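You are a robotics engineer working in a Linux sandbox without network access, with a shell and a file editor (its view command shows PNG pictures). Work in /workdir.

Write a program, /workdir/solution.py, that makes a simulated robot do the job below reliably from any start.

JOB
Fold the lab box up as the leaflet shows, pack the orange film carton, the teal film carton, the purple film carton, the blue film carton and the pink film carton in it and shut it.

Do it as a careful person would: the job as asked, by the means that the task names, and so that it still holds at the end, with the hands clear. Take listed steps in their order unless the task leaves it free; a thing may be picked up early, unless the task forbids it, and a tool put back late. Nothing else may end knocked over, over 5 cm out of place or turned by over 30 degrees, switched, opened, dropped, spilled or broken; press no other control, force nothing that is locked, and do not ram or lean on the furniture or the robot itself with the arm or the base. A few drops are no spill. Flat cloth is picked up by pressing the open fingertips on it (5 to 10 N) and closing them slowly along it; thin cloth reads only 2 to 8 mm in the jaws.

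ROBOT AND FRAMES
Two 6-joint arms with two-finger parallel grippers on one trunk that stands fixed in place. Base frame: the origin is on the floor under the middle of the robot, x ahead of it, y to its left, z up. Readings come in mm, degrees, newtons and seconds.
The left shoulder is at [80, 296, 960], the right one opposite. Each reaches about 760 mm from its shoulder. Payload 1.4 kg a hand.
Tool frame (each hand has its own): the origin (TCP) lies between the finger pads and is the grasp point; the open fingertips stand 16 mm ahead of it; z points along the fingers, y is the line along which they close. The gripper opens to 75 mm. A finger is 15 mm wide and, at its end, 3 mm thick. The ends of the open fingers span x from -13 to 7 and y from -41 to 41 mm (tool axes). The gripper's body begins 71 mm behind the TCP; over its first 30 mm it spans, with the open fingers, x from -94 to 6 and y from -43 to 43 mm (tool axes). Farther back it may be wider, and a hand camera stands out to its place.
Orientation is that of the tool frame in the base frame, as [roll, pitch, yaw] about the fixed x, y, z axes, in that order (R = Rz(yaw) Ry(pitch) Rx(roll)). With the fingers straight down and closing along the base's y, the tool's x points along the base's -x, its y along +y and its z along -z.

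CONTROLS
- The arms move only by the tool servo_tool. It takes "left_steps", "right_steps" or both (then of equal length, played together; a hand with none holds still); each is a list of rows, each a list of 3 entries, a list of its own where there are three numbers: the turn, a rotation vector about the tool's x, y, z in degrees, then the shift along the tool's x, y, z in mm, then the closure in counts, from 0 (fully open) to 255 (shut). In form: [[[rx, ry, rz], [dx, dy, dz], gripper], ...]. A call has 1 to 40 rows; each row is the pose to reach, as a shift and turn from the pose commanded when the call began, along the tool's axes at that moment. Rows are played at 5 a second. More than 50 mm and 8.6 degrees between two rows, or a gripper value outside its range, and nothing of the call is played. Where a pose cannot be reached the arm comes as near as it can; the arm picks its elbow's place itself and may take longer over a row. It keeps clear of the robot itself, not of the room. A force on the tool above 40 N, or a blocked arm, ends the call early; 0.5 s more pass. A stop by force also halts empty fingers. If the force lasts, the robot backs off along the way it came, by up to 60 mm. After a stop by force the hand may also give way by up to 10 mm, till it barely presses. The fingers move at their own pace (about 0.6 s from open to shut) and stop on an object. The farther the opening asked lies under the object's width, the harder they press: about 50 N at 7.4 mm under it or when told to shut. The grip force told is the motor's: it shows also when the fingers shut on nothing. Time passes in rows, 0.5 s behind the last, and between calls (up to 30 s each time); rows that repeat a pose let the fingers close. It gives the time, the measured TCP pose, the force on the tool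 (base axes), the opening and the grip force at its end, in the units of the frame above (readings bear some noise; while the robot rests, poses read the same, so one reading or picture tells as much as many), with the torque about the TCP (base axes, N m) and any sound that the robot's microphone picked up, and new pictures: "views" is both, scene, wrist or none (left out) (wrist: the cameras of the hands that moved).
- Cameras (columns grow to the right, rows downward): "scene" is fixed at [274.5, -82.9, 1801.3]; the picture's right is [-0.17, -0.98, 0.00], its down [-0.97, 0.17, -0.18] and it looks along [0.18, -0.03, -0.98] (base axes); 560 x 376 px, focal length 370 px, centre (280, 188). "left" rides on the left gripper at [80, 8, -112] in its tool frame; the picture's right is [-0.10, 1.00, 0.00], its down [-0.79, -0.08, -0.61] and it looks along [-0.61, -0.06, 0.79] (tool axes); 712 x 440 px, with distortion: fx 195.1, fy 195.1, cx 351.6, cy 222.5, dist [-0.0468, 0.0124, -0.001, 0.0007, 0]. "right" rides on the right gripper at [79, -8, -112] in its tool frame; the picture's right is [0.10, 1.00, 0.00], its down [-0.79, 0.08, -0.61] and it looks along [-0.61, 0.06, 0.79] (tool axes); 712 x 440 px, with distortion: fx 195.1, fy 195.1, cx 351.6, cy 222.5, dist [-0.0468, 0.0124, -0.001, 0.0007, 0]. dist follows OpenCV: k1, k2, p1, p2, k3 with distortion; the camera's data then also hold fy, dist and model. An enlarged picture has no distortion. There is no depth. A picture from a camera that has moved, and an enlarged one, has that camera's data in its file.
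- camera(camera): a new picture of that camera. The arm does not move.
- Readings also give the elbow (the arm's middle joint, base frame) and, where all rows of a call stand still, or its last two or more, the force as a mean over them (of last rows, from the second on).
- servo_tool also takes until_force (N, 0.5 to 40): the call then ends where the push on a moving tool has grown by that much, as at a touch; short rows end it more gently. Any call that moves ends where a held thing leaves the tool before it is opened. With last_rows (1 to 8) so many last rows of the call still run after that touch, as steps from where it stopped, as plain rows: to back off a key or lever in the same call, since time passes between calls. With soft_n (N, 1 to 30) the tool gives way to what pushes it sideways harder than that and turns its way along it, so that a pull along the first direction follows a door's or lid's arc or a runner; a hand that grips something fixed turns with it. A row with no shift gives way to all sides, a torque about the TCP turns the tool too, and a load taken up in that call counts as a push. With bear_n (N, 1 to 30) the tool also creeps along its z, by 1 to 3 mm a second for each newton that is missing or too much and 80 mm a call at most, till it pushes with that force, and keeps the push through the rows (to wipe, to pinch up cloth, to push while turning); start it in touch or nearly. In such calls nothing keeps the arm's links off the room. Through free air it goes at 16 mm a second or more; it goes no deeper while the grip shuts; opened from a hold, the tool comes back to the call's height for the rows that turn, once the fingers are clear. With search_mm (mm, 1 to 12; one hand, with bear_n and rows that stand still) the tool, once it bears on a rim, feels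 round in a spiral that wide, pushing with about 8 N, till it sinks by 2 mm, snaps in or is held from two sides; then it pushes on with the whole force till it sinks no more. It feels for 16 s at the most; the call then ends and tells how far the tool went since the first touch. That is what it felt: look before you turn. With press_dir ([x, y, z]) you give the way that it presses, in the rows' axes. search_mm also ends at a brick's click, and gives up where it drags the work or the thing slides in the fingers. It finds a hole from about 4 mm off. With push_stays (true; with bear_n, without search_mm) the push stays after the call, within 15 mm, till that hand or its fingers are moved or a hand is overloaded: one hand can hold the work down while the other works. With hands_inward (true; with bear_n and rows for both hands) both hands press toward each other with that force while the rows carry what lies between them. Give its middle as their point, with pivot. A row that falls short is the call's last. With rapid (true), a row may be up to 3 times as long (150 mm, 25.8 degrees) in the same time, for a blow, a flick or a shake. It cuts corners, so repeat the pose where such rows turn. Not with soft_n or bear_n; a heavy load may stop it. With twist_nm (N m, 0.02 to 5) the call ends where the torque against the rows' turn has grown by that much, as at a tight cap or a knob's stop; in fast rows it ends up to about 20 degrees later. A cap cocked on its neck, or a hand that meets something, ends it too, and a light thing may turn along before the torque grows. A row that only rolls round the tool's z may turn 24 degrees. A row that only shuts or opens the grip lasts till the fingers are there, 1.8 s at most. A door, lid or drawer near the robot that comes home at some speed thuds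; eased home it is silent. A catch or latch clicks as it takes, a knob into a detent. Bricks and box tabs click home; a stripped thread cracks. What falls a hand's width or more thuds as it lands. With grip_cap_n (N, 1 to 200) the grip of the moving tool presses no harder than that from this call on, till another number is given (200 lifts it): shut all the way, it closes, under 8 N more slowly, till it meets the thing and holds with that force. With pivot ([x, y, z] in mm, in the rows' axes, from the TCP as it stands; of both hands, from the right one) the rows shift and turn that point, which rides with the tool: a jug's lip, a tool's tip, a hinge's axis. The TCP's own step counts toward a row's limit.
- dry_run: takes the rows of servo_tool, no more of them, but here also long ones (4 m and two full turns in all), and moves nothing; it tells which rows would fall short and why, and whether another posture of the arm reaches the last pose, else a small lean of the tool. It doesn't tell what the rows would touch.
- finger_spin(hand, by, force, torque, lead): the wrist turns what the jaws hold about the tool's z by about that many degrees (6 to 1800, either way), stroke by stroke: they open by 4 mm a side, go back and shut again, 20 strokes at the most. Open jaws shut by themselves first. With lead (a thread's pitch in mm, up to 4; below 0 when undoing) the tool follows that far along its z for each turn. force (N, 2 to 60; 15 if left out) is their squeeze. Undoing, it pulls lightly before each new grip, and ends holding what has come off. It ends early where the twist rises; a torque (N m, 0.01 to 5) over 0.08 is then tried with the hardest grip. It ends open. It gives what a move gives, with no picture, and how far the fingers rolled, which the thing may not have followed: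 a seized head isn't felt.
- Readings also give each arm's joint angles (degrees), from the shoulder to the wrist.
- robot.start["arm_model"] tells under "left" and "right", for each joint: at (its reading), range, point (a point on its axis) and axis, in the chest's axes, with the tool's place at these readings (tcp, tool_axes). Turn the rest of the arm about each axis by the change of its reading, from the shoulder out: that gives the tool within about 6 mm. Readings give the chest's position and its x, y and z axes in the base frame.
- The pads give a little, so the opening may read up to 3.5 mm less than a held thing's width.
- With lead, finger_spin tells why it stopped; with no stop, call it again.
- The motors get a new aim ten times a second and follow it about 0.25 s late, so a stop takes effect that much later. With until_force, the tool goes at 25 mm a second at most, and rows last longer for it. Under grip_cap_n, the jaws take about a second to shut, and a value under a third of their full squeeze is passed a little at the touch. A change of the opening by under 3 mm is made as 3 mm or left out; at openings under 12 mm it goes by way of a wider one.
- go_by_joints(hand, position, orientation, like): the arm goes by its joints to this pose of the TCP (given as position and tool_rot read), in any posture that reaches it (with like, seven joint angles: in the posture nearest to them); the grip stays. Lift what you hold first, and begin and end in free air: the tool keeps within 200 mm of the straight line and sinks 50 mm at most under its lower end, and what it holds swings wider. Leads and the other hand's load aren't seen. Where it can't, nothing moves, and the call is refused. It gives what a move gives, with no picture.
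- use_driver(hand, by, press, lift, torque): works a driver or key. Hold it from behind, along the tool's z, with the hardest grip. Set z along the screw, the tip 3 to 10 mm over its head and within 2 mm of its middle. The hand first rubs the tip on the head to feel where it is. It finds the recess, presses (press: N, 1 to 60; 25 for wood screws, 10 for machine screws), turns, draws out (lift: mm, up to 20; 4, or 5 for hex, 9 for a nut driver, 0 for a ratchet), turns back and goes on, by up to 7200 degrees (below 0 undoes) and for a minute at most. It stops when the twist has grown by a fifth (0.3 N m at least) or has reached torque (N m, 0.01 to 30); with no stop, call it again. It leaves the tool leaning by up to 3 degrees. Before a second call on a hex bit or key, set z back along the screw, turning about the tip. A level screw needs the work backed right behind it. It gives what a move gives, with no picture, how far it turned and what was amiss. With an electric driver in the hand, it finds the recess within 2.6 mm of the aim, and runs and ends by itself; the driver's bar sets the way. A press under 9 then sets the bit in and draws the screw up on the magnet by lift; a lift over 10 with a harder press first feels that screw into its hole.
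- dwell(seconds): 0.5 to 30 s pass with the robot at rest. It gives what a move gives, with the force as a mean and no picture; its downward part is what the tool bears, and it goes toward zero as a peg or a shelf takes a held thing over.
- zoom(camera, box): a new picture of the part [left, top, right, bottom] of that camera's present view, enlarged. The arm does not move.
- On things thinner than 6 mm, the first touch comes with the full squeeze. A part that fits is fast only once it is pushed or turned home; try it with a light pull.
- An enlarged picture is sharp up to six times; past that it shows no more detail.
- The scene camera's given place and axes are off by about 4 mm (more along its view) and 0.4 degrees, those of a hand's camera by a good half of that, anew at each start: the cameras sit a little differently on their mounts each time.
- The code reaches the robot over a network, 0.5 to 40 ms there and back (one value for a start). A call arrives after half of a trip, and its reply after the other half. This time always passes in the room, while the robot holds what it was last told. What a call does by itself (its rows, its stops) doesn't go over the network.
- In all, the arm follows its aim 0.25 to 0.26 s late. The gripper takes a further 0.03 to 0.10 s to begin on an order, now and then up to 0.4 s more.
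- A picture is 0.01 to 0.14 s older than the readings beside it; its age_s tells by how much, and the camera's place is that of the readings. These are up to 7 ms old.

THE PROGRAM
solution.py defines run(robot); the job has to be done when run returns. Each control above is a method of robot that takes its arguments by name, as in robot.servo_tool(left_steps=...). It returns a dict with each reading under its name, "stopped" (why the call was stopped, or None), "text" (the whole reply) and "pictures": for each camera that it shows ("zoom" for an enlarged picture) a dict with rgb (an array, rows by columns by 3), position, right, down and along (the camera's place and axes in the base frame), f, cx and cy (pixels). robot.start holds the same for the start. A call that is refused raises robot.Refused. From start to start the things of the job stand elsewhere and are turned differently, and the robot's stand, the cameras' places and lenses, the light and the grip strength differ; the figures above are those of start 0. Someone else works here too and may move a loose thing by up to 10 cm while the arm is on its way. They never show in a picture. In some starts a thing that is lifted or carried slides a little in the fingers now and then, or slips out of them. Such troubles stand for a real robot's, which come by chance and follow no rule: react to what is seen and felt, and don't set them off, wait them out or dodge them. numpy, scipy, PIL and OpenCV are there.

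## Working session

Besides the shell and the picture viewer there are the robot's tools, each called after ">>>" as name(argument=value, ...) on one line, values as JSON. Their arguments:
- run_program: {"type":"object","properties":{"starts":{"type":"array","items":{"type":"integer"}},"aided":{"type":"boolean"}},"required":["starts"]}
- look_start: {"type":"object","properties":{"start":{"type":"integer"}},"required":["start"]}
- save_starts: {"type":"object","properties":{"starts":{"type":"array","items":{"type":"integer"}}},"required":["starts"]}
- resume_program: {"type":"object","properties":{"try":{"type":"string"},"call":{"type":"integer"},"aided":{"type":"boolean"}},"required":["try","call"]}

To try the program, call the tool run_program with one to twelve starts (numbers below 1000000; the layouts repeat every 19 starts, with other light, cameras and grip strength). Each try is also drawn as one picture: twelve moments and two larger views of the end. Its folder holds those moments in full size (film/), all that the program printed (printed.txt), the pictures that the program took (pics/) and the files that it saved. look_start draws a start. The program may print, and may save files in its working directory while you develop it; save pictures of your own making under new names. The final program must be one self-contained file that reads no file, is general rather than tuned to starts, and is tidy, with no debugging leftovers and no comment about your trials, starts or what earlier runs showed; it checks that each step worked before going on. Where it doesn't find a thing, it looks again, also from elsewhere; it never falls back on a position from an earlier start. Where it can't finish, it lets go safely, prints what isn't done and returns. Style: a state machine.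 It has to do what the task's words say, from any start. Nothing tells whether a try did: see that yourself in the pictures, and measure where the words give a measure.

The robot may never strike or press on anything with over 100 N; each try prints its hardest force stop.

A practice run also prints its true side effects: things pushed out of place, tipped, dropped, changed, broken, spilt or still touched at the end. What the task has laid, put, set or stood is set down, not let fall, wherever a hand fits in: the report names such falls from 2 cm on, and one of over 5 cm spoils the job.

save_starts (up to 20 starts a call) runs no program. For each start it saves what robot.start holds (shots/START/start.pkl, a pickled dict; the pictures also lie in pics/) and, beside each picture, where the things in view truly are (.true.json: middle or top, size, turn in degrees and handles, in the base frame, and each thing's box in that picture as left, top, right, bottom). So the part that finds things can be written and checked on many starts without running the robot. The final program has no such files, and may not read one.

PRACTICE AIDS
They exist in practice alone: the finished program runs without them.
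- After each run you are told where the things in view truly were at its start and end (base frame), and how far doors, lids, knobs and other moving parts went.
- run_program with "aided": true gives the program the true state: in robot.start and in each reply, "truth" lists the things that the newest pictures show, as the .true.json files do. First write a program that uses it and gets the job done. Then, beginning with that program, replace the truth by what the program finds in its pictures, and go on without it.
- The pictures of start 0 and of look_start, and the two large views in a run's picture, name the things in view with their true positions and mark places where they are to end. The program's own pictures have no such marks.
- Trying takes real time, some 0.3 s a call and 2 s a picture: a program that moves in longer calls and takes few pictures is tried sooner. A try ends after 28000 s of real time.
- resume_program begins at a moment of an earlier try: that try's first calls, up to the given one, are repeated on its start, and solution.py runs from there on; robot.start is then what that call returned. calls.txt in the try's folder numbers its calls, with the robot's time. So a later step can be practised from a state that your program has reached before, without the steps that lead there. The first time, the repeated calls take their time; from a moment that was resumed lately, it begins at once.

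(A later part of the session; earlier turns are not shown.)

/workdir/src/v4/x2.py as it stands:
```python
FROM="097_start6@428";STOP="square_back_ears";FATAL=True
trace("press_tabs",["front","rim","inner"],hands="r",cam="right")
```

```bash
cd /workdir && cat src/b_model.py src/f_motion.py src/g_sight.py
```

```text
# ---------------------------------------------------------------- the box
# Box frame: origin on the table under the middle of the floor panel, y towards the front wall,
# z up. "far" is the +x side, "near" the -x side. Outlines are those of the flat blank.
# The box can rock on the crease between its floor and its back wall: the angles of these two are to the table.

CARD = 3.0
SIDE_X, EAR_Y = 81.5, 73.2   # where the creases of the sides and of the ears run


def mirrored(points):
    return [(-x, y) for x, y in points[::-1]]


def symmetric(points):
    return points + mirrored(points)


def build_panels():
    """name: (parent, point on the crease, crease direction, outline)"""
    inner = [(78, 131.6), (75.3, 176.8), (62.7, 176.8), (59.6, 179.8), (29.4, 179.8), (26.7, 176.8)]
    panels = {
        "floor": (None, (0, -76.5), (1, 0), symmetric([(81.5, -76.5), (81.5, 76.5)])),
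        "front": ("floor", (0, 76.5), (1, 0), symmetric([(82.7, 76.5), (82.7, 124.6)])),
        "rim": ("front", (0, 124.6), (1, 0), symmetric([(78.3, 124.6), (78, 131.6)])),
        "inner": ("rim", (0, 131.6), (1, 0), symmetric(inner)),
        "back": (None, (0, -76.5), (-1, 0), symmetric([(81.3, -124.3), (81.3, -76.5)])),
        "lid": ("back", (0, -124.3), (-1, 0), symmetric([(77.3, -267.6), (77.3, -124.3)])),
        "flap": ("lid", (0, -267.6), (-1, 0), symmetric([(59.8, -306.7), (71.6, -267.6)])),
    }
    side = [(81.5, -73.2), (129.2, -73.2), (129.2, 73.2), (81.5, 73.2)]
    front_ear = [(85, 73.2), (127.1, 73.2), (127.1, 113), (117, 132.5), (85, 132.5)]
    back_ear = [(85, -128.1), (117, -128.1), (127.1, -108.6), (127.1, -73.2), (85, -73.2)]
    wing = [(77.3, -260.3), (116.4, -244.5), (116.4, -174.8), (108.7, -159), (101, -147),
            (91.2, -136.7), (85, -132.5), (77.3, -131)]
    for name, s in (("far", 1), ("near", -1)):
        for part, parent, point, axis, outline in (
                ("side", "floor", (s * SIDE_X, 0), (0, -s), side),
                ("front ear", name + " side", (0, EAR_Y), (1, 0), front_ear),
                ("back ear", name + " side", (0, -EAR_Y), (-1, 0), back_ear),
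                ("wing", "lid", (s * 77.3, 0), (0, -s), wing)):
            panels[f"{name} {part}"] = (parent, point, axis, outline if s > 0 else mirrored(outline))
    return panels


PANELS = build_panels()
SLOTS = [[(x, 67.5), (x, 72.2), (x + 36.5, 72.2), (x + 36.5, 67.5)] for x in (-63, 26.5)]


def panel_poses(angles):
    """For each panel, the map from the flat blank to the box folded by these crease angles."""
    poses = {None: np.eye(4)}
    for name, (parent, point, axis, _) in PANELS.items():
        R, p = turned(np.array([*axis, 0]) * angles.get(name, 0.0)), np.array([*point, CARD / 2])
        poses[name] = poses[parent] @ pose(R, p - R @ p)
    return poses


def outline_edges():
    """Samples along the edges of all panels: point, direction, panel, and the crease it lies on (-1 if cut)."""
    rows = []

    def add(a, b, z, panel, crease):
        a, b = np.array([*a, z], float), np.array([*b, z], float)
        count = int(np.linalg.norm(b - a) / 5 - 0.3)
        rows.extend((a + (b - a) * (k + 1) / (count + 1), unit(b - a), panel, crease) for k in range(count))

    for panel, (name, (_, _, _, outline)) in enumerate(PANELS.items()):
        for i, (a, b) in enumerate(zip(outline, outline[1:] + outline[:1])):
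            creases = [k for k, (other, (parent, point, axis, _)) in enumerate(PANELS.items())
                       if other != "floor" and name in (other, parent or "floor")
                       and np.allclose(np.subtract([a, b], point) @ (axis[1], axis[0]), 0)]
            for z in (0, CARD):
                add(a, b, z, panel, creases[0] if creases else -1)
    for slot in SLOTS:
        for i in (1, 3):
            add(slot[i], slot[(i + 1) % 4], CARD, 0, -1)
    return tuple(np.array(column) for column in zip(*rows))


def solid(points, grow=0.0):
    """The planes that bound the convex hull of points, repeated to a fixed number."""
    planes = np.unique(ConvexHull(points).equations.round(4), axis=0) - (0, 0, 0, grow)
    return np.resize(planes, (12, 4))


def first_hit(solids, eye, points):
    """How far along each ray from the eye it meets a solid: 1 is at the point, infinity nowhere."""
    planes = np.float32(solids).transpose(1, 0, 2)
    away = (planes[..., :3] @ np.float32(eye) + planes[..., 3])[..., None]
    rate = planes[..., :3] @ np.float32(points - eye).T + np.float32(1e-9)
    at = -away / rate
    enter, leave = np.where(rate < 0, at, 0).max(0), np.where(rate > 0, at, np.inf).min(0)
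    return np.where((enter < leave) & (enter > 0), enter, np.inf).min(0)


PANEL_NAMES = list(PANELS)
EDGE_POINT, EDGE_DIRECTION, EDGE_PANEL, EDGE_CREASE = outline_edges()
PANEL_SOLIDS = np.array([solid([(x, y, z) for x, y in p[3] for z in (0, CARD)], -0.25) for p in PANELS.values()])


def carried_by(name):
    """The panels that turn with a crease."""
    return [name] + [n for child, p in PANELS.items() if p[0] == name for n in carried_by(child)]


CARRIES = np.array([[panel in carried_by(crease) for panel in PANELS] for crease in PANELS])


# ---------------------------------------------------------------- the hand's shape

FINGER = [(x, y, z) for xs, thick, z in (((7, -8), 3.5, 16), ((9, -45), 19, -21), ((10, -94), 32, -66))
          for x in xs for y in (0, thick)]
FINGER_SOLID = solid(FINGER, 2)
PALM_SOLID = solid([(x, y, z) for x in (-94, 14) for y in (-56, 56) for z in (-58, -200)])
CAMERA_SOLID = solid([(x, y, z) for x in (0, 112) for y in (-24, 24) for z in (-100, -145)])


def any_inside(solids, points, margin=0.0):
    return ((solids[..., :3] @ points.T + solids[..., 3:]).max(1) < margin).any()


def hand_solids(T, opening, with_camera):
    fingers = [FINGER_SOLID @ np.diag([1, s, 1, 1]) @ shift(0, -s * opening / 2, 0) for s in (1, -1)]
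    return np.array(fingers + [PALM_SOLID] + [CAMERA_SOLID] * with_camera) @ inverse(T)


# ---------------------------------------------------------------- moving the soft arms

STIFFNESS = np.array([80, 80, 80, 10, 10, 10.0])          # N m per radian
STICTION = np.array([0.42, 1.05, 0.78, 0.6, 0.62, 0.6])   # degrees by which a joint trails its command
SAG = np.array([0, 0.17, 0.11, 0.03, 0, 0])
TIP, TIP_EDGE = (0, 0, 16), (7, 0, 16)   # on the tool: the middle of the fingers' ends, and their edge by the camera
WIDEST = 75


class Trouble(Exception):
    """A step did not go as it should."""


def tilt(hand, lean=0.0, yaw=0.0, pitch=0.0):
    """A turn from straight down, mirrored for the right hand. A lean points the fingers towards
    the other hand's side, a pitch points them ahead."""
    return rot("y", -pitch) @ rot("x", -lean * SIDE[hand]) @ rot("z", yaw * SIDE[hand])


class Aim:
    """Where a hand is to be: its point `at` on `place` of a frame, turned from straight down by `turn`,
    with the fingers at `opening` and that point pushing with `force`."""

    def __init__(self, frame, place, turn, opening, at=TIP, force=(0, 0, 0)):
        rotation = frame[:3, :3] @ turn @ DOWN
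        self.at, self.opening = np.array(at, float), opening
        self.pose = pose(rotation, apply(frame, place) - rotation @ self.at)
        self.force = frame[:3, :3] @ np.array(force, float)

    @staticmethod
    def of(T, opening, at=TIP, force=(0, 0, 0)):
        return Aim(np.eye(4), apply(T, at), T[:3, :3] @ DOWN, opening, at, force)

    def rows_from(self, start, pace):
        way = np.linalg.norm(apply(self.pose, self.at) - apply(start.pose, self.at))
        turn = np.linalg.norm(turn_of(start.pose[:3, :3].T @ self.pose[:3, :3]))
        push = np.abs(self.force - start.force) / (1.5, 1.5, 6)
        return int(np.ceil(max(1, way / pace, turn / min(pace / 2, 8), *push) - 0.01))

    def part_from(self, start, s):
        pivot = shift(*self.at)
        T = blend(start.pose @ pivot, self.pose @ pivot, s) @ inverse(pivot)
        return Aim.of(T, self.opening, (1 - s) * start.at + s * self.at, (1 - s) * start.force + s * self.force)


class Arm:
    def __init__(self, hand, reply):
        self.hand = hand
        self.error = NO_ERROR
        self.heading = np.zeros(6)   # the way each joint last went
        self.read(reply)
        self.forget_command()
        self.mount = inverse(self.reading) @ Picture(reply["pictures"][hand]).place

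    def read(self, reply):
        def get(name):
            return reply[f"{self.hand}_{name}"]
        self.reading = pose(Rotation.from_euler("xyz", get("tool_rot"), degrees=True).as_matrix(), get("position"))
        self.joints = np.delete(get("joint angles"), 2)
        self.joints = self.joints + droop(self.hand, self.joints)
        self.opening, self.grip, self.force = get("opening"), get("grip_force"), np.array(get("contact_force"))

    @property
    def pose(self):
        return forward(self.hand, self.joints, self.error)

    def reaches(self, T, margin=3):
        return joints_for(self.hand, T, self.error)[1] > margin

    def raised(self, T, height):
        """A pose lifted till the fingertips are that high over the table, and drawn in till the arm reaches it."""
        T = shift(0, 0, max(TABLE + height - apply(T, TIP)[2], 0)) @ T
        inward = unit((arm_base(self.hand) - T[:3, 3]) * (1, 1, 0))
        poses = (shift(*(inward * way)) @ T for way in range(0, 200, 4))
        return next((U for U in poses if self.reaches(U, 2)), T)

    def forget_command(self):
        self.command, self.aim = self.reading, Aim.of(self.pose, self.opening)

    def commands(self, aims):
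        """The poses to command so that friction, sag and load leave the hand at these aims."""
        last = self.joints
        for aim in aims:
            q = joints_for(self.hand, aim.pose, self.error)[0]
            self.heading = np.clip(self.heading + (q - last) / 0.03, -1, 1)
            T, points, axes = chain(self.hand, q)
            torque = np.cross(axes, apply(T, aim.at) - points) @ aim.force / 1000
            lead = STICTION * self.heading - SAG - droop(self.hand, q) + np.degrees(torque / STIFFNESS)
            last = q
            yield forward(self.hand, np.clip(q + lead, JOINT_RANGE[:, 0] + 1.5, JOINT_RANGE[:, 1] - 1.5))


class Rig:
    """The robot's controls, in terms of aims."""

    def __init__(self, robot):
        self.robot, self.clicks = robot, 0
        self.arms = {hand: Arm(hand, robot.start) for hand in HANDS}

    def call(self, control, **arguments):
        try:
            reply = getattr(self.robot, control)(**arguments)
        except self.robot.Refused as refusal:
            raise Trouble(f"{control} was refused: {refusal}")
        if "left_position" in reply:
            self.clicks += sum(line.count("click") for line in reply["text"].splitlines() if line.startswith("heard"))
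            for arm in self.arms.values():
                arm.read(reply)
        return reply

    def jump(self, hand, T):
        """Go through free air by the joints. This also sets the commanded pose, which drifts, anew."""
        angles = Rotation.from_matrix(T[:3, :3]).as_euler("xyz", degrees=True)
        reply = self.call("go_by_joints", hand=hand, position=T[:3, 3].tolist(), orientation=angles.tolist())
        self.arms[hand].forget_command()
        if reply["stopped"]:
            raise Trouble(reply["stopped"])
        self.arms[hand].command = T

    def travel(self, hand, aim, height=90):
        """Rise to a height over the table, swing across and come down on an aim in free air."""
        arm = self.arms[hand]
        start, end = (arm.raised(a.pose, height) for a in (arm.aim, aim))
        first, last = (joints_for(hand, T, arm.error)[0] for T in (start, end))
        count = int(np.linalg.norm(last - first) / 6) + 2
        swing = [forward(hand, q, arm.error) for q in np.linspace(first, last, count)]
        if arm.aim.force.any():
            self.move(hand, Aim.of(arm.aim.pose, arm.aim.opening))
        self.move(hand, Aim.of(start, arm.aim.opening), *[Aim.of(T, aim.opening) for T in swing[1:]], aim, pace=30)
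        self.jump(hand, arm.command)
        arm.aim = aim

    def rest(self, hand, height=90):
        aim = Aim(np.eye(4), (320, 300 * SIDE[hand], TABLE + 190), np.eye(3), 40)
        if not np.allclose(aim.pose, self.arms[hand].aim.pose, atol=0.5):
            self.travel(hand, aim, height)

    def set_jaws(self, hand, opening, rows=4, **options):
        aim = self.arms[hand].aim
        self.move(hand, *[Aim.of(aim.pose, opening, aim.at, aim.force)] * rows, **options)

    def move(self, hand, *aims, pace=25, **options):
        self.move_together({hand: aims}, pace, **options)

    def persist(self, hand, aims, pace=4, **options):
        """A panel that snaps away from a finger stops both arms; then both take their work up again."""
        other = other_hand(hand)
        paths, again = {hand: aims}, {hand: aims[-1:] * 4, other: [self.arms[other].aim] * 4}
        for tries_left in range(5, -1, -1):
            try:
                return self.move_together(paths, pace, **options)
            except Trouble as trouble:
                if not tries_left or paths is again and "left the tool" not in str(trouble):
                    raise
                paths, pace = again, 4

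    def move_together(self, paths, pace=25, **options):
        """Lead hands through equally many aims, by at most `pace` mm a row."""
        dense, last = {hand: [] for hand in paths}, {hand: self.arms[hand].aim for hand in paths}
        for aims in zip(*paths.values()):
            count = max(aim.rows_from(last[hand], pace) for hand, aim in zip(paths, aims))
            for hand, aim in zip(paths, aims):
                dense[hand] += [aim.part_from(last[hand], (k + 1) / count) for k in range(count)]
                last[hand] = aim
        poses = {hand: [self.arms[hand].command, *self.arms[hand].commands(dense[hand])] for hand in paths}
        rows = []
        for k, aims in enumerate(zip(*dense.values())):
            steps = [inverse(p[k]) @ p[k + 1] for p in poses.values()]
            count = 1 + int(max(max(np.linalg.norm(D[:3, 3]) / 48, np.linalg.norm(turn_of(D[:3, :3])) / 8.4)
                                for D in steps))
            rows += [{hand: (blend(poses[hand][k], poses[hand][k + 1], (i + 1) / count), aim)
                      for hand, aim in zip(paths, aims)} for i in range(count)]
        for first in range(0, len(rows), 40):
            self.play(rows[first:first + 40], options)

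    def play(self, rows, options):
        steps = {}
        for hand in rows[0]:
            origin = inverse(self.arms[hand].command)
            steps[hand + "_steps"] = [
                [turn_of((origin @ T)[:3, :3]).tolist(), (origin @ T)[:3, 3].tolist(),
                 int(np.clip(round(255 * (1 - aim.opening / WIDEST)), 0, 255))]
                for T, aim in (row[hand] for row in rows)]
        reply = self.call("servo_tool", **steps, **options)
        for hand, (T, aim) in rows[-1].items():
            self.arms[hand].command, self.arms[hand].aim = T, aim
        if reply["stopped"]:
            for arm in self.arms.values():
                arm.forget_command()
            raise Trouble(reply["stopped"])
        for hand, (T, aim) in rows[-1].items():
            if f"{hand} hand out of reach" in reply["text"]:
                self.arms[hand].forget_command()
                if distance(self.arms[hand].pose, aim.pose) > 20:
                    raise Trouble("a pose was out of reach")

    def wait(self, seconds):
        self.call("dwell", seconds=seconds)

    def picture(self, camera):
        return Picture(self.call("camera", camera=camera)["pictures"][camera])


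# ---------------------------------------------------------------- top views of the table

CELL = 4.0
GRID = np.dstack(np.broadcast_arrays(*np.meshgrid(np.arange(100, 760, CELL), np.arange(-520, 560, CELL)), TABLE))


def top_view(view, state):
    """For each cell of the table's grid: its pixel in a view, and whether the view shows it."""
    camera = view.camera(state)
    pixels = view.picture.project(apply(inverse(camera), GRID))
    shown = view.picture.holds(pixels) & (unit(GRID - camera[:3, 3])[..., 2] < -0.3)
    shown[shown] = first_hit(view.hands(state), camera[:3, 3], GRID[shown]) > 1
    return pixels, shown


def footprint(shapes, corner=GRID[0, 0], size=GRID.shape[:2]):
    """The cells under the convex hulls of sets of points."""
    cells = np.zeros(size, np.uint8)
    for points in shapes:
        cv2.fillConvexPoly(cells, cv2.convexHull(np.int32(np.round((np.array(points)[:, :2] - corner[:2]) / CELL))), 1)
    return cells > 0


def widened(cells, margin):
    return cv2.distanceTransform(np.uint8(~cells), cv2.DIST_L2, 5) <= margin / CELL


def seek_box(view, state, yaws):
    """x, y and yaw at which the box best covers the warm colours of a top view."""
    pixels, shown = top_view(view, state)
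    warmth, eye = sample(view.features[..., 0].copy(), pixels), view.camera(state)[:3, 3]
    card = np.float32(shown * (np.clip((warmth - np.percentile(warmth[shown], 25)) / 0.12, 0, 1) - 0.5))
    found, trial = [], state.copy()
    for yaw in yaws:
        trial[PLACE][2] = yaw
        shadows = [eye + (corners - eye) * (TABLE - eye[2]) / np.minimum(corners[:, 2:] - eye[2], -20)
                   for corners in panel_corners(trial)]
        shape = footprint(shadows, state[PLACE] - 100 * CELL, (201, 201))
        pattern = np.float32(shape - 2.0 * (widened(shape, 24) & ~widened(shape, 5)))
        match = cv2.filter2D(card, -1, pattern, borderType=cv2.BORDER_CONSTANT)
        found.append((match.max(), *GRID.reshape(-1, 3)[match.argmax(), :2], yaw))
    return max(found)[1:]


class TableMap:
    """Where the table's top is free, and points on what else stands there, such as the boards at its back."""

    BOARD_SLOPE = np.tan(np.radians(62))

    def __init__(self, views, blank, cartons):
        """`blank` and `cartons` list the corners of what is known to lie on the table."""
        contrast, count = np.zeros((2, *GRID.shape[:2]))
        solids = np.array([solid(corners, 9) for corners in cartons])
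        for view, state in views:
            pixels, shown = top_view(view, state)
            shown[shown] = first_hit(solids, view.camera(state)[:3, 3], GRID[shown]) > 1
            shown = ~widened(~shown | footprint(blank), 12)
            light = np.log(sample(cv2.GaussianBlur(view.picture.rgb, (0, 0), 0.8), pixels) + 8)
            contrast += shown * cv2.morphologyEx(light, cv2.MORPH_GRADIENT, np.ones((3, 3))).max(-1)
            count += shown
        self.seen, self.edges = count > 0, contrast > 0.11 * count
        x, y = GRID[..., 0], GRID[..., 1]
        rightmost = np.vstack(cartons)[:, 1].min()
        off_right, off_near = self.past_line(-y, x - 500, 250, -rightmost - 15), self.past_line(-x, y, 300, -300)
        off = (y < rightmost if off_right is None else off_right > 0) | (x < 250 if off_near is None else off_near > 0)
        self.top, heights = ~off, np.zeros_like(x)
        for middle in range(-300, 450, 60):
            past = self.past_line(x, y - middle, 120, 530)
            if past is not None:
                board = (past > 0) & (np.abs(y - middle) < 120)
                gap = widened(footprint(cartons) & (past > 5 * CELL), 20).any(1)
                foot = binary_opening((self.edges & (np.abs(past - CELL) < 2 * CELL)).any(1) & ~gap,
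                                      np.ones(9))[:, None]
                off, heights = off | board, np.maximum(heights, board * foot * (past - CELL) * self.BOARD_SLOPE)
        clutter = (contrast > 0.4 * count + 0.2) & ~widened(off, 20) & ~widened(footprint(blank + cartons), 35)
        self.free = ~widened(off, 6) & ~widened(clutter, 24) & ~widened(~self.seen & (y > 330), 10) & (x > 245)
        heights = np.maximum(heights, 70 * ~widened(~clutter, 12))
        self.obstacles = np.dstack([x, y, TABLE + heights])[::2, ::2][((heights > 0) & (heights < 330))[::2, ::2]]

    def past_line(self, outward, along, span, start):
        """How far each cell lies past the first straight edge that runs across `outward`; None without one."""
        lines = []
        for slope in np.linspace(-0.12, 0.12, 17):
            past = outward + slope * along - start
            cells = self.seen & (np.abs(along) < span) & (past > 0)
            steps = np.int32(past[cells] / CELL)
            shares = np.bincount(steps, self.edges[cells]) / np.maximum(np.bincount(steps), span / CELL)
            lines += [(step - 10 * shares[step], slope, step) for step in np.flatnonzero(shares > 0.75)]
        if not lines:
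            return None
        _, slope, step = min(lines)
        return outward + slope * along - start - step * CELL


# ---------------------------------------------------------------- keeping track of the box

PLAY_SPREAD = np.array([0.15, 0.15, 0.2, 0.4, 0.4, 0.4])


def usual_errors(hand):
    """Mean and covariance of an arm's lasting errors. They turn the hand by some degrees,
    but at the arm's home they hardly shift it."""
    T, points, axes = chain(hand, joints_for(hand, pose(DOWN, (350, 300 * SIDE[hand], 950)))[0])
    mixing = np.eye(9)
    mixing[6:, :6] = -np.radians(np.cross(axes, T[:3, 3] - points)).T
    mixing = mixing * (0.5, 0.5, 0.7, 3, 3, 3, 2, 1.5, 2.5)
    return np.array([0, -1, 0.7, -0.6, 0, 0, 3, 0, 0]), mixing @ mixing.T


class Sight:
    """What is known of the box and of the arms' errors: a Kalman filter on the hand cameras' pictures."""

    def __init__(self, rig):
        self.rig = rig
        self.state = np.zeros(ANGLES.stop)
        spreads = np.r_[NO_ERROR, PLAY_SPREAD, NO_ERROR, PLAY_SPREAD, 99, 99, 30, [0.05] * len(PANELS)]
        self.covariance = np.diag(spreads ** 2)
        for hand, part in OFFSET.items():
            self.state[part], self.covariance[part, part] = usual_errors(hand)
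        self.postures = {hand: arm.joints for hand, arm in rig.arms.items()}
        self.locked = {}   # the angles of the creases that the tabs hold

    @property
    def box(self):
        return on_table(*self.state[PLACE])

    @property
    def angles(self):
        return dict(zip(PANELS, self.state[ANGLES]))

    def doubt(self, part, spread):
        index = np.arange(ANGLES.stop)[part]
        self.covariance[index, index] += np.square(spread)

    def expect(self, angles, spread=3.0):
        for name, angle in angles.items():
            self.state[ANGLE[name]] = angle
            self.covariance[ANGLE[name]] = self.covariance[:, ANGLE[name]] = 0
            self.doubt(ANGLE[name], spread)

    def view(self, hand):
        """Take a picture. What was learnt about the play in another posture fades, and folded creases creep."""
        view = BoxView(self.rig.picture(hand), hand, self.rig.arms)
        joints, play = self.rig.arms[hand].joints, PLAY[hand]
        kept = 0.85 * np.exp(-np.linalg.norm(joints - self.postures[hand]) / 60)
        self.postures[hand] = joints
        self.state[play] *= kept
        self.covariance[play] *= kept
        self.covariance[:, play] *= kept
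        self.doubt(play, PLAY_SPREAD * np.sqrt(1 - kept ** 2))
        self.doubt(ANGLES, 1.0 * (np.abs(self.state[ANGLES]) > 8))
        self.expect(self.locked, 0.7)
        return view

    def fit(self, view, prior, moved, loose):
        """First the panels whose angles are known, then each loose one, then all together."""
        covariance = self.covariance.copy()
        covariance[PLACE, PLACE] += np.diag([moved, moved, moved / 3]) ** 2
        weight, firm = np.linalg.inv(covariance), ~CARRIES[[PANEL_NAMES.index(name) for name in loose]].any(0)
        unsure = moved > 9 or covariance.diagonal()[OFFSET[view.hand]][:6].max() > 0.6
        state = view.refine(prior, prior, weight, (30, 18) * bool(unsure) + (9, 4.5, 2.5), firm)[0]
        for ranges in [loose] if "lid" in loose else [{name: loose[name]} for name in loose]:
            state = view.sweep(state, ranges)
        state, information = view.refine(state, prior, weight, (2.5, 1.5))
        return (*view.agreement(state), state, information)

    def look(self, hand, loose=None, moved=3.0, turned_by=30, pushed=(0,)):
        """Fit the box to a new picture. `loose` gives the range of each crease that was worked on, `moved` how far
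        the box may have gone, `pushed` guesses at its shift in y. If it is not about there, it is sought all over
        the table. Returns the view, or None if it does not show the box."""
        view, loose = self.view(hand), loose or {}
        for name, (low, high) in loose.items():
            self.expect({name: (low + high) / 2}, (high - low) / 2)
        guesses = np.repeat([self.state], len(pushed), axis=0)
        guesses[:, PLACE.start + 1] += pushed
        fits = [max((self.fit(view, guess, moved, loose) for guess in guesses),
                    key=lambda fit: view.score(fit[2], True))]
        if fits[0][0] < 0.7:
            elsewhere = self.state.copy()
            elsewhere[PLACE] = seek_box(view, elsewhere, elsewhere[PLACE][2] + np.arange(-turned_by, turned_by + 1, 5))
            fits.append(self.fit(view, elsewhere, 60, loose))
        share, count, state, information = max(fits, key=lambda fit: fit[0])
        self.last = view, state
        if share < 0.55 or count < 20:
            return None
        self.state, self.covariance = state, np.linalg.inv(information)
        self.rig.arms[hand].error = state[OFFSET[hand]] + 0.6 * np.r_[state[PLAY[hand]], 0, 0, 0]
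        return view

    def redone(self, view, state):
        """An earlier fit of the box at rest, with the arm's errors changed to agree with the box's known place."""
        camera = self.box @ inverse(on_table(*state[PLACE])) @ view.camera(state)
        state = self.state.copy()
        state[PLAY[view.hand]] = (joints_for(view.hand, camera @ inverse(view.mount), state[OFFSET[view.hand]])[0]
                                  - view.postures[view.hand][0])
        return state
```

```bash
cd /workdir && cat src/dev0.py src/dev1.py src/x2.py; ./sm 147
```

```text
import pickle, time, sys, os, traceback, copy
np.set_printoptions(precision=1,suppress=True,linewidth=200)
LOG=open('log.txt','w');VERB=0;STOP=FROM=None;FATAL=True;PICKS=30
def log(*a): print(*a,file=LOG,flush=True)
NAMES={'left side':'far side','right side':'near side','front wall':'front','wall top':'rim','inner wall':'inner','back wall':'back','lid flap':'flap','lid':'lid','left lid wing':'far wing','right lid wing':'near wing','left front ear':'far front ear','right front ear':'near front ear','left back ear':'far back ear','right back ear':'near back ear'}
def ab(n): return n if ' ' not in n else ''.join(w[0] for w in n.split()).upper()
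class Spy:
    def __init__(s,robot): s.r=robot;s.start=robot.start;s.Refused=robot.Refused;s.n=0;s.t=0;s.ang={};s.things={};s.seen=[];s.G=np.eye(4);s.note(robot.start)
    def note(s,r):
        s.t=r.get('time_s',s.t)
        if r.get('truth'): s.seen=[NAMES[t['name'][8:]] for t in r['truth'] if t['name'][8:] in NAMES]
        for t in r.get('truth',[]):
            s.things[t['name']]=t
            if t['name'][8:] in NAMES: s.ang[NAMES[t['name'][8:]]]=t['now']
    def true(s,n):
        t=s.things.get(n if n=='lab box' else n+' film carton')
        return np.eye(4) if t is None else s.G@pose(rot('z',t['yaw']-180),t['centre'][:2]+[t['foot_top_z'][0]])
    def __getattr__(s,f):
        def call(**k):
            r=getattr(s.r,f)(**k);s.n+=1;s.note(r)
            for l in r['text'].split('\n'):
                if not l.startswith(('stops so','time','left_','right_','chest','left joints','right joints')) and f not in('camera','zoom','dry_run'): log('  TEXT',s.n,l.replace('the commanded pose is now the measured one','CPM').replace(', approached as far as the arm can','')[:170],where())
            return r
        return call
def where(tb=None): return '>'.join(f.name for f in (tb or traceback.extract_stack()) if f.name not in('_run_module_as_main','_run_code','_run_module_code','run_path','run','<module>','<genexpr>','move_together','play','call','w','where','<lambda>','main','move','dplay'))[-70:]
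def brief(T,p=360): return np.r_[T[:3,3],wrap(yaw_of(T),p)].round().astype(int)
def wrapm(cls,name,after=None,before=None):
    f=getattr(cls,name)
    def w(self,*a,**k):
        if before: before(self,*a,**k)
        r=f(self,*a,**k)
        if after: after(self,r,*a,**k)
        return r
    setattr(cls,name,w)
def flat(o):
    if isinstance(o,(Job,Rig,Sight,Folder,Packer,Arm,Aim,TableMap)): return ('OBJ',type(o).__name__,{k:flat(v) for k,v in vars(o).items() if k not in('robot','last') and not(k in('rig','sight') and not isinstance(o,Job))})
    return {k:flat(v) for k,v in o.items()} if isinstance(o,dict) else o
def unflat(o):
    if isinstance(o,tuple) and len(o)==3 and isinstance(o[0],str) and o[0]=='OBJ':
        c=globals()[o[1]];x=c.__new__(c);vars(x).update({k:unflat(v) for k,v in o[2].items()});return x
    return {k:unflat(v) for k,v in o.items()} if isinstance(o,dict) else o
def save(tag,say=1):
    pickle.dump((flat(JOB),{k:v for k,v in vars(S).items() if k not in('r','start','Refused')},tag),open('st_%d.pkl'%S.n,'wb'));tag and say and log('#',tag,S.n,'t=%d'%S.t)
def restore(f,robot):
    global S,JOB
    j,s,tag=pickle.load(open(f,'rb'));S=Spy(robot);vars(S).update(s);JOB=unflat(j);JOB.rig.robot=S
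    for o in(JOB.sight,JOB.folder,JOB.packer): o.rig=JOB.rig
    JOB.folder.sight=JOB.packer.sight=JOB.sight;return tag
class Halt(Exception): pass
def overlay(view,state,k=2):
    im=cv2.resize(np.clip(255*(view.picture.rgb/np.percentile(view.picture.rgb,98))**.7,0,255).astype(np.uint8),None,fx=k,fy=k,interpolation=cv2.INTER_CUBIC)
    e=view.visible(state)
    if len(e[0]):
        u=view.locate(state,e[0])[1];g=view.strength(state,e,np.array([0.]))[:,0]
        for p,o,v in zip(u,e[1],g): cv2.circle(im,tuple(np.int32(((p+.5)*k-.5)*8)),7,((0,255,0) if o else (0,200,255)) if v>.4 else ((255,0,0) if o else (0,0,255)),-1,cv2.LINE_AA,3)
    return im
def packpic(p): return {**vars(p),'rgb':cv2.imencode('.png',p.rgb.astype(np.uint8))[1]}
def loadpic(d): p=Picture.__new__(Picture);vars(p).update(d);p.rgb=np.float32(cv2.imdecode(p.rgb,1));return p
def load_look(f):
    import types
    d=pickle.load(open(f,'rb'))
    return BoxView(loadpic(d['p']),d['hand'],{h:types.SimpleNamespace(joints=q,opening=o,mount=d['mount']) for h,(q,o) in d['postures'].items()}),d
def instrument():
    pre={}
    def b(self,hand,*a,**k): pre.update(prior=self.state.copy(),cov=self.covariance.copy(),old=dict(self.postures),args=(a,k))
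    def a(self,ok,hand,loose=None,*a,**k):
        view,state=self.last;loose=loose or {}
        pickle.dump(dict(pre,pic=0,p=packpic(view.picture),hand=hand,mount=view.mount,postures=view.postures,state=state,ang=dict(S.ang),seen=S.seen,things=S.things,G=S.G,where=where()),open('look_%d.pkl'%S.n,'wb'))
        g,n=view.agreement(state);d=brief(inverse(S.true('lab box'))@on_table(*state[PLACE]))[[0,1,3]]*bool(S.things)
        bad=['%s %.0f/%s'%(ab(k),state[ANGLE[k]],'%.0f'%S.ang[k] if k in S.seen else '?') for k in PANELS if k in loose or k in S.seen and abs(state[ANGLE[k]]+(k=='back')*state[ANGLE['floor']]-S.ang[k])>6 and k not in('rim','inner')]
        if VERB or bad or g<.7 or not ok or (abs(d).max()>6+9*(state[ANGLE['floor']]>5) and 'survey' not in where()): log('  look',S.n,hand[0],'' if ok else 'NO','%.2f'%g,n,d if abs(d).max()>3 else '',*bad)
    wrapm(Sight,'look',a,b)
    def enter(name):
        def f(self):
            if name=='clear_space' and S.things and np.allclose(S.G,np.eye(4)): log(' box',(brief(self.sight.box)-brief(S.true('lab box')))[[0,1,3]],*[(brief(T)-brief(S.true(n)))[:2] for n,T in self.packer.cartons.items()]);S.G=shift(0,0,1e-3)
            save(name) if name!=pre.get('st') else save(name,0);pre['st']=name
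            if name==STOP: raise Halt
        return f
    for n in 'clear_space place_blank fold_sides fold_ears roll_front_wall seat_tabs square_back_ears lift_edges raise_back_wall fold_flap_and_near_wing fold_far_wing place_box pack shut check_lid'.split(): wrapm(Job,n,None,enter(n))
    def tr(self):
        e=sys.exc_info()[1];log('TROUBLE',S.n,e,where(traceback.extract_tb(e.__traceback__)) if e else '')
        if FATAL: raise Halt
    wrapm(Job,'withdraw',None,tr)
    wrapm(Folder,'lay_over',None,lambda s,n,t:log(' lay',ab(n),round(t)))
    wrapm(Folder,'swing_ear',None,lambda s,n,t:log(' ear',ab(n),round(t)))
    wrapm(Packer,'pick',lambda s,r,n,g:not r and log('  -> no','%.1f'%s.rig.arms[g.hand].opening),lambda s,n,g:log(' pick',S.n,n,g.hand[0],'cost',g.cost,brief(s.cartons[n])))
    wrapm(Packer,'pull',lambda s,r,n,*a:log('  ->',brief(s.cartons[n],180),brief(S.true(n),180)),lambda s,n,h,t,w:log(' drag',S.n,n,brief(s.cartons[n],180),w.round(),'pitch %.0f'%np.degrees(np.arccos(-t[2,2]))))
    def put(s,r,h,n,held,lo,fin):
        if S.things: S.camera(camera=h)
        e=brief(inverse(fin)@S.true(n),180)*bool(S.things)
        if not r or abs(e).max()>6: log('  put',S.n,r,brief(fin),e)
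    wrapm(Packer,'put',put)
    def ih(s,r,h,n,held):
        a=s.rig.arms[h];pickle.dump(dict(p=packpic(pre['pic']),mount=a.mount,name=n,held=held,tool=a.pose,true=S.true(n),t=S.things.get(n+' film carton'),opening=a.opening),open('hand_%d.pkl'%S.n,'wb'))
        D=inverse(held)@r;e=brief(inverse(a.pose@r)@S.true(n),180)*bool(S.things)
        if abs(e).max()>7 or abs(D[:3,3]).max()>5 or S.things and S.things[n+' film carton']['tilt']>4: log('  held',S.n,D[:3,3],turn_of(D[:3,:3]).round(),*((brief(inverse(a.pose@r)@S.true(n),180),S.things[n+' film carton']['tilt']) if S.things else ()))
    def cv(s,r,h):
        a=s.rig.arms[h];pickle.dump(dict(p=packpic(r[0]),camera=r[1],tool=a.pose,opening=a.opening,things=S.things,G=S.G,cartons=s.cartons,where=where(),state=s.sight.state),open('cam_%d.pkl'%S.n,'wb'))
    wrapm(Packer,'camera_view',cv)
    wrapm(Packer,'search',None,lambda s,*n:s.lost and not n and log(' search',*s.lost))
    def sj(s,h,o,rows=4,**k):
        if k.get('grip_cap_n')==8: log(' -> z%.0f,%.0f'%(tip_height(s.arms[h].aim.pose,s.arms[h].opening),(s.arms[h].pose-s.arms[h].aim.pose)[2,3]))
    wrapm(Rig,'set_jaws',None,sj)
    def cap(s,*a):
        pre['picks']=pre.get('picks',0)+1
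        if pre['picks']>PICKS: raise Halt
    wrapm(Packer,'approach',None,cap)
    wrapm(Rig,'picture',lambda s,r,c:pre.update(pic=r));wrapm(Packer,'in_hand',ih)
def run(robot):
    global S,JOB
    import glob;instrument()
    try:
        if not FROM: S=Spy(robot);JOB=Job(S);JOB.run()
        else:
            f='/workdir/runs/%s/st_%s.pkl'%tuple(FROM.split('@'));tag=restore(f,robot);JOB.rig.wait(.5);go(tag)
    except Halt: pass
    except Exception as e: log('CRASH',repr(e)[:300],[(f.name,f.lineno) for f in traceback.extract_tb(e.__traceback__)][1:])
    if S.things: S.camera(camera='scene')
    log('END',S.n,'t=%d'%S.t,*['%s %.0f'%(ab(k),v) for k,v in S.ang.items() if abs(v)>2])
def go(tag): JOB.run(tag)
_S=pickle.load(open('/workdir/view/col.pkl','rb'))[0];_S[1]=(0,-44,0,-110,27);_S[:,4]=np.maximum(_S[:,4],2)
_I=_S[:,0].astype(int);_d=np.flatnonzero(_I==1);_J=np.r_[_I,_I[_d]+1];_X=_S[np.r_[np.arange(len(_I)),_d],1:]
def spheres(h,T,o):
    q=joints_for(h,T)[0];_,P,X=chain(h,q);s=SIDE[h]
    F=[T@np.diag([1,s,1,1.])]+[T@shift(0,k*o/2,0)@np.diag([1,k,1,1.]) for k in(1,-1)]
    z=T[:3,2];x=X[4]*-s;F.append(pose(np.c_[x,np.cross(z,x),z],P[4]))
    z=unit(P[4]-P[3]);F.append(pose(np.c_[x,np.cross(z,x),z],P[4]))
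    z=unit(P[3]-P[2]);y=X[3];F.append(pose(np.c_[np.cross(y,z),y,z],P[3]));F=np.array(F)[_J]
    return np.einsum('kij,kj->ki',F[:,:3,:3],_X[:,:3])+F[:,:3,3]
def gap(a,b): return (np.linalg.norm(a[...,:,None,:]-b[...,None,:,:],axis=-1)-_X[:,3][:,None]-_X[:,3]).min()
def bodygap(a):
    k=_J<5;a=a[k];r=_X[k,3]
    return min((np.hypot(np.maximum(a[:,0]-163,0),np.maximum(abs(a[:,2]-841)-21,0))-r).min(),(np.hypot(a[:,0]-60,abs(a[:,1])-300)-60-r)[_J[k]<3].min())
def loaded(h,T,F,at=(0,0,16)):
    q=joints_for(h,T)[0];U,pts,axs=chain(h,q);return forward(h,q+np.degrees(np.cross(axs,apply(U,at)-pts)@np.array(F)/1000/STIFFNESS))
def lowgap(a): return (a[:,2]-_X[:,3]-740)[(_J==0)|(_J>2)].min()

def check(B,L,R):
    """L,R: lists of (T in box frame, opening, force in box frame)"""
    out=[];S={}
    for h,P in zip(HANDS,(L,R)):
        Ts=[(U,o) for T,o,F in P for U in (B@T,loaded(h,B@T,B[:3,:3]@np.array(F,float)))]
        S[h]=np.array([spheres(h,U,o) for U,o in Ts])
        out+=[h[0],round(min(joints_for(h,U)[1] for U,o in Ts)),round(min(bodygap(a) for a in S[h])),round(min(lowgap(a) for a in S[h][::2]))]
    return out+['gap',round(gap(S['left'][:,None],S['right'][None]))]
_play=Rig.play
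def dplay(self,rows,options):
    worst={}
    for row in rows[::2]+rows[-1:]:
        for k in (0,1):
            Ts={h:((row[h][0] if k else row[h][1].pose),row[h][1].opening) if h in row else ((a.command if k else a.pose),a.opening) for h,a in self.arms.items()}
            Sp={h:spheres(h,*Ts[h]) for h in HANDS}
            v={'gap':gap(*Sp.values())-8,'body':min(bodygap(Sp[h]) for h in row)-5,'joint':min(joints_for(h,Ts[h][0],NO_ERROR if k else self.arms[h].error)[1] for h in row)-2,'low':99 if k else min(lowgap(Sp[h]) for h in row)-15}
            for n in v: worst[n]=min(worst.get(n,99),v[n])
    bad={n:round(v) for n,v in worst.items() if v<(-7 if n=='gap' else -1)}
    if bad: log('  TIGHT',S.n+1,bad,where())
    return _play(self,rows,options)
Rig.play=dplay
def trace(fn,names,hands='l',cam='left'):
    """log after each move inside function fn"""
    def a(rig,r,*a,**k):
        w=where()
        if not any(f in w for f in fn.split()) or 'travel' in w: return
        S.camera(camera=cam);B=inverse(S.true('lab box'));o=[]
        for h in HANDS:
            if h[0] in hands: m=rig.arms[h];o+=[h[0],apply(B@m.aim.pose,m.aim.at).round().astype(int),apply(B@m.pose,m.aim.at).round().astype(int),'o%.0f'%m.opening,m.force.round().astype(int)]
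        save(None);log('  ',S.n,[round(S.ang[n]) if n in S.seen else None for n in names],*o,brief(S.true('lab box'))[[0,1,3]])
    wrapm(Rig,'move_together',a)
def go(tag):
    trace('swing_lid',('back','lid','flap'),'r','right')
    wrapm(Rig,'wait',lambda *a:(S.camera(camera='scene'),S.camera(camera='right'),log('  waited',[S.ang[n] for n in('back','lid','flap')],S.things['lab box']['tilt'],apply(inverse(JOB.sight.box)@JOB.rig.arms['right'].pose,TIP))))
    JOB.run('lift_edges')
147_272 #clear@66 pickx5 nox2 #place@140 #sides@162 #ears@278 #roll@338 click,click:clasp #seat@393 #square@404 #lift@429 #raise@587 #flap@605 #far@633 #place@664 #pack@678 pickx5 putT #shut@797 #check@832 #shut@839 #check@868 END@877 lid95 rim85
147_273 #clear@66 pickx4 drag #place@158 #sides@180 #ears@313 #roll@373 LEFT:roll_front click,click:clasp #seat@429 #square@440 #lift@465 #raise@627 #flap@645 #far@673 #place@704 #pack@718 pickx7 nox2 #shut@850 #check@879 END@888 lid95 rim90
147_274 #clear@66 pickx5 #place@176 #sides@187 #ears@318 #roll@378 LEFT:roll_front click,click:clasp #seat@433 #square@444 #lift@469 #raise@627 TROUBLE@645(the back wall does not stay up raise_back_wall) #flap@669 #far@697 #place@728 #pack@742 pickx5 #shut@861 #check@892 END@901 lid95 rim90
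147_275 #clear@66 pickx6 #place@192 #sides@215 #ears@358 #roll@415 LEFT:roll_front click,click:clasp #seat@492 #square@503 #lift@528 #raise@686 #flap@704 #far@732 #place@763 #pack@777 pick LEFT:pick TROUBLE@785( pick) pickx5 #shut@924 #check@953 END@962 lid95 rim88
147_276 #clear@66 pickx7 #place@210 #sides@243 #ears@387 #roll@447 click,click:clasp #seat@521 #square@532 #lift@557 #raise@713 #flap@731 #far@759 #place@798 #pack@812 pickx5 #shut@935 #check@966 END@975 lid95 rim89
147_277 #clear@66 pickx7 putT #place@219 #sides@242 #ears@376 #roll@436 LEFT:roll_front click,click:clasp #seat@491 #square@502 #lift@527 #raise@687 #flap@705 ~lidx3 #far@733 ~lidx2 #place@764 #pack@778 pickx5 ~backx6 ~NBEx9 ~FBEx5 #shut@897 ~FBEx15 ~backx14 ~lidx15 ~FWx14 ~NWx14 ~NBEx4 NO TROUBLE@945(the lid is not to be seen see_lid) MEET:withdrawx3 MEET:rest>travelx4 TROUBLE@955(a pose was out of reach rest>travel) MEET:rest>travelx5 MEET:withdrawx3 TROUBLE@965(a pose was out of reach rest>travel) MEET:withdrawx4 MEET:rest>travelx5 TROUBLE@975(a pose was out of reach rest>travel) MEET:withdrawx4 MEET:rest>travelx4 TROUBLE@984( None) MEET:withdrawx4 MEET:rest>travelx4 END@994 lid60 rim82
147_278 #clear@66 pickx5 no #place@150 #sides@173 #ears@304 #roll@364 click,click:clasp #seat@419 #square@430 #lift@455 #raise@616 #flap@634 #far@662 #place@693 #pack@707 pickx5 #shut@851 #check@880 END@889 lid95 rim87
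147_279 #clear@66 pickx5 drag #place@183 #sides@206 F40:lay_over ~FFE TROUBLE@259( lay_over) #ears@355 #roll@415 LEFT:roll_front click,click:clasp #seat@471 #square@482 #lift@507 #raise@668 #flap@686 #far@714 #place@745 #pack@759 pickx5 #shut@879 F40:tuck_flap TROUBLE@906( tuck_flap) #check@943 END@952 lid94 rim90
147_280 #clear@66 pickx4 #place@148 #sides@170 F40:strokex2 #ears@322 #roll@382 LEFT:roll_front click,click:clasp #seat@439 #square@450 #lift@475 #raise@637 #flap@655 #far@683 #place@714 #pack@728 pickx6 putT #shut@865 F40:tuck_flap TROUBLE@892( tuck_flap) #check@931 END@940 lid95 rim90
147_281 #clear@66 pickx4 #place@156 #sides@178 F40:stroke ~NS #ears@311 #roll@371 click,click:clasp #seat@433 #square@444 #lift@469 #raise@625 #flap@643 #far@671 #place@710 #pack@724 pickx5 putT #shut@840 #check@865 #shut@872 #check@899 END@908 lid95 rim82
```

```bash
cd /workdir && for s in 272 273 274 275 276 277 278 279 280 281; do echo "== $s"; awk '/# raise_back_wall/{p=1} /# pack/{p=0} /# shut/{p=1} p' runs/147_start$s/log.txt | grep -E 'look|^#|TROUBLE' | sed -E 's/ +/ /g; s/ look [0-9]+ //; s/t=[0-9]+//; s/(FBE|NBE|FW|NW) [0-9-]+\/[0-9?-]+//g; s/[lr] (0\.[0-9]+|1\.00) [0-9]+//' | tr '\n' ';' | cut -c1-900; echo; done
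```

```text
== 272
# raise_back_wall 587 ; back 40/? lid 34/?;# fold_flap_and_near_wing 605 ; back 40/? lid 34/?; [ 0 10 0] floor 27/?; [2 9 0] flap 60/61; [2 9 0] ;# fold_far_wing 633 ; back 29/? lid 9/?; [-1 10 1] floor 28/?; [-1 11 1] ;# place_box 664 ; back 29/28 lid 8/?;# shut 797 ; ; lid 48/48 flap 66/?; lid 48/48 flap 64/?; lid 47/48 flap 64/?; lid 44/46 flap 65/?; [ 2 21 0] lid 88/86 flap 110/31; lid 88/86 flap 38/30; lid 84/81 flap 69/46;# check_lid 832 ; back 57/? lid 46/?;# shut 839 ; lid 61/66 flap 53/?; lid 67/70 flap 52/?; lid 67/70 flap 52/?; lid 82/82 flap 98/97; lid 80/82 flap 60/92; lid 81/82 flap 73/92;# check_lid 868 ; back 85/? lid 98/95 flap 55/85; lid 95/95 flap 65/85;

== 273
# raise_back_wall 627 ; back 50/? lid 32/32;# fold_flap_and_near_wing 645 ; back 50/? lid 32/32; [ 1 12 0] floor 30/?; [ 3 10 0] flap 61/62; [2 9 0] ;# fold_far_wing 673 ; back 33/? lid 9/?; [ 2 11 0] floor 30/?; [ 0 12 0] ;# place_box 704 ; back 34/? lid 8/?;# shut 850 ; lid 61/61 flap 63/?; lid 64/64 flap 64/62; lid 63/62 flap 63/62; lid 82/82 flap 107/101; lid 80/83 flap 68/92; lid 80/83 flap 75/92;# check_lid 879 ; back 84/? lid 99/95 flap 55/85; lid 95/95 flap 65/85;

== 274
# raise_back_wall 627 ; back 23/? lid 35/?;TROUBLE 645 the back wall does not stay up raise_back_wall; back 51/? lid 31/32;# fold_flap_and_near_wing 669 ; back 52/? lid 30/32; [ 0 12 1] floor 30/?; [ 2 10 1] flap 63/62; [ 2 12 0] ;# fold_far_wing 697 ; back 33/33 lid 8/?; [ 0 12 0] floor 31/?; [-1 13 0] ;# place_box 728 ; back 33/33 lid 8/?;# shut 861 ; lid 60/60 flap 66/?; lid 65/65 flap 68/62; lid 64/64 flap 68/62; lid 84/83 flap 110/104; lid 84/86 flap 73/91; lid 84/86 flap 73/91;# check_lid 892 ; back 84/? lid 99/95 flap 55/85; lid 96/95 flap 65/85;

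== 275
# raise_back_wall 686 ; back 45/? lid 33/?;# fold_flap_and_near_wing 704 ; back 46/? lid 32/?; [-2 12 0] floor 27/?; [ 0 10 0] flap 61/61; [ 1 10 0] ;# fold_far_wing 732 ; back 32/? lid 8/?; [-1 11 1] floor 31/?; [-1 11 1] ;# place_box 763 ; back 31/? lid 8/?;# shut 924 ; lid 60/60 flap 66/?; lid 66/66 flap 67/61; lid 66/66 flap 63/61; lid 82/81 flap 99/101; lid 82/82 flap 62/92; lid 80/82 flap 74/92;# check_lid 953 ; back 84/? lid 99/95 flap 55/85; lid 96/95 flap 65/85;

== 276
# raise_back_wall 713 ; back 45/? lid 32/?;# fold_flap_and_near_wing 731 ; back 46/? lid 31/?; [ 0 10 0] floor 30/?; [ 2 10 0] flap 62/62; [1 9 0] ;# fold_far_wing 759 ; back 31/? lid 8/?; [ 0 10 1] floor 35/?; [-1 10 0] ; [-1 11 0] ;# place_box 798 ; back 30/? lid 8/?;# shut 935 ; lid 59/58 flap 64/?; lid 68/66 flap 67/62; lid 66/64 flap 68/62; lid 82/82 flap 107/100; lid 82/83 flap 73/92; lid 81/83 flap 77/92;# check_lid 966 ; back 87/? lid 95/95 flap 55/85; lid 96/95 flap 65/85;

== 277
# raise_back_wall 687 ; back 28/? lid 26/?;# fold_flap_and_near_wing 705 ; back 29/? lid 25/?; [-1 7 0] floor 43/? back -0/4 lid -0/19; [0 7 0] back -0/4 lid -0/19 flap 62/62; [-2 6 0] back -0/4 lid -0/19 ;# fold_far_wing 733 ; back 16/? lid 8/?; [-2 4 0] floor 43/? back -0/3 lid -0/16; [-2 5 0] back 0/3 lid 0/16 ;# place_box 764 ; back 15/? lid 8/?;# shut 897 ; ; [ 2 -21 0] back 87/52 lid 56/88 flap 55/?   ; [ 2 -34 0] back 88/32 lid 62/108 flap 53/?   ; back 88/28 lid 69/113 flap 55/?   ; back 87/27 lid 69/112 flap 92/?   ; [ 5 -3 0] back 89/12 lid 69/131 flap 103/134   ; [ 7 -3 0] back 88/11 lid 69/132 flap 109/135   ; [ 7 -3 -1] back 89/10 lid 68/133 flap 111/135   ; [ 7 -2 0] back 86/10 lid 68/133 flap 119/135   ; [ 4 -5 0] back 88/10 lid 67/132 flap 52/?   ; [ 3 -4 0] back 87/20 lid 59/115 flap 57/?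   ; [ 4 -1 -1] back 88/9 lid 68/133 flap 101/84    ; back 89/8 lid 82/134 flap 110/

== 278
# raise_back_wall 616 ; back 46/? lid 30/?;# fold_flap_and_near_wing 634 ; back 45/? lid 30/?; [ 0 12 -1] floor 30/?; [ 2 9 -1] flap 58/60; [ 1 9 -1] ;# fold_far_wing 662 ; back 31/? lid 8/?; [ 0 12 0] floor 30/?; [ 0 11 -1] ;# place_box 693 ; back 32/? lid 8/?;# shut 851 ; lid 60/60 flap 66/?; lid 65/64 flap 64/60; lid 64/62 flap 63/60; lid 83/82 flap 109/102; lid 82/83 flap 76/92;# check_lid 880 ; back 84/? lid 99/95 flap 55/85; lid 96/95 flap 65/85;

== 279
# raise_back_wall 668 ; back 36/? lid 30/?;# fold_flap_and_near_wing 686 ; back 36/? lid 31/?; [-2 11 1] floor 24/?; [ 0 10 1] flap 60/60; [ 1 10 -1] ;# fold_far_wing 714 ; back 29/26 lid 8/?; [-2 10 0] floor 25/?; [-1 11 0] ;# place_box 745 ; back 29/25 lid 8/?;# shut 879 ; lid 46/46 flap 65/?; lid 47/47 flap 65/?; lid 49/48 flap 64/?; lid 48/48 flap 65/?;TROUBLE 906 stopped in row 26 (right hand): the force on the tool passed its limit at 40 N (the readings are from after the stop); the commanded pose is now the measured one shut>tuck_flap; lid 61/65 flap 72/?; lid 63/66 flap 69/?; lid 66/68 flap 74/?; lid 67/69 flap 76/?; lid 84/84 flap 108/106; lid 87/88 flap 73/?; lid 87/88 flap 74/90;# check_lid 943 ; back 86/? lid 97/94 flap 55/85; lid 95/94 flap 68/85;

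== 280
# raise_back_wall 637 ; back 33/? lid 26/?;# fold_flap_and_near_wing 655 ; back 33/? lid 26/?; [-1 11 1] floor 21/?; [1 8 1] flap 61/62; [2 8 0] ;# fold_far_wing 683 ; back 26/? lid 8/?; [0 8 0] floor 22/?; [-1 8 0] ;# place_box 714 ; [ 2 -4 0] back 26/? lid 8/?;# shut 865 ; ; lid 48/47 flap 67/?; lid 48/47 flap 68/?; lid 49/47 flap 65/?; lid 45/44 flap 65/?;TROUBLE 892 stopped in row 29 (right hand): the force on the tool passed its limit at 40 N (the readings are from after the stop); the commanded pose is now the measured one shut>tuck_flap; [ 2 -4 0] lid 51/52 flap 52/?; [ 3 -4 0] lid 63/61 flap 50/42; lid 66/64 flap 51/42; lid 67/65 flap 51/42; [ 0 -4 0] lid 78/78 flap 109/88; [ 0 -4 0] lid 83/82 flap 108/104; lid 81/82 flap 72/92; lid 81/83 flap 76/92;# check_lid 931 ; back 84/? lid 99/95 flap 55/85; lid 96/95 flap 65/85;

== 281
# raise_back_wall 625 ; [ 1 -4 0] back 39/? lid 33/?;# fold_flap_and_near_wing 643 ; back 39/? lid 33/?; [ 0 11 0] floor 26/?; [2 9 0] flap 62/62; [3 8 0] ;# fold_far_wing 671 ; back 30/? lid 8/?; [ 0 10 0] floor 28/?; [ 0 10 0] ; [ 0 10 0] ;# place_box 710 ; back 30/? lid 8/?;# shut 840 ; lid 49/47 flap 64/?; lid 47/47 flap 67/?; lid 78/75 flap 66/62; lid 78/76 flap 73/62;# check_lid 865 ; back 53/? lid 49/?;# shut 872 ; lid 60/65 flap 54/?; lid 67/70 flap 52/?; lid 67/70 flap 52/51; lid 82/82 flap 107/101; lid 82/83 flap 74/92;# check_lid 899 ; back 87/? lid 95/95 flap 55/85; lid 94/95 flap 66/85;
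```

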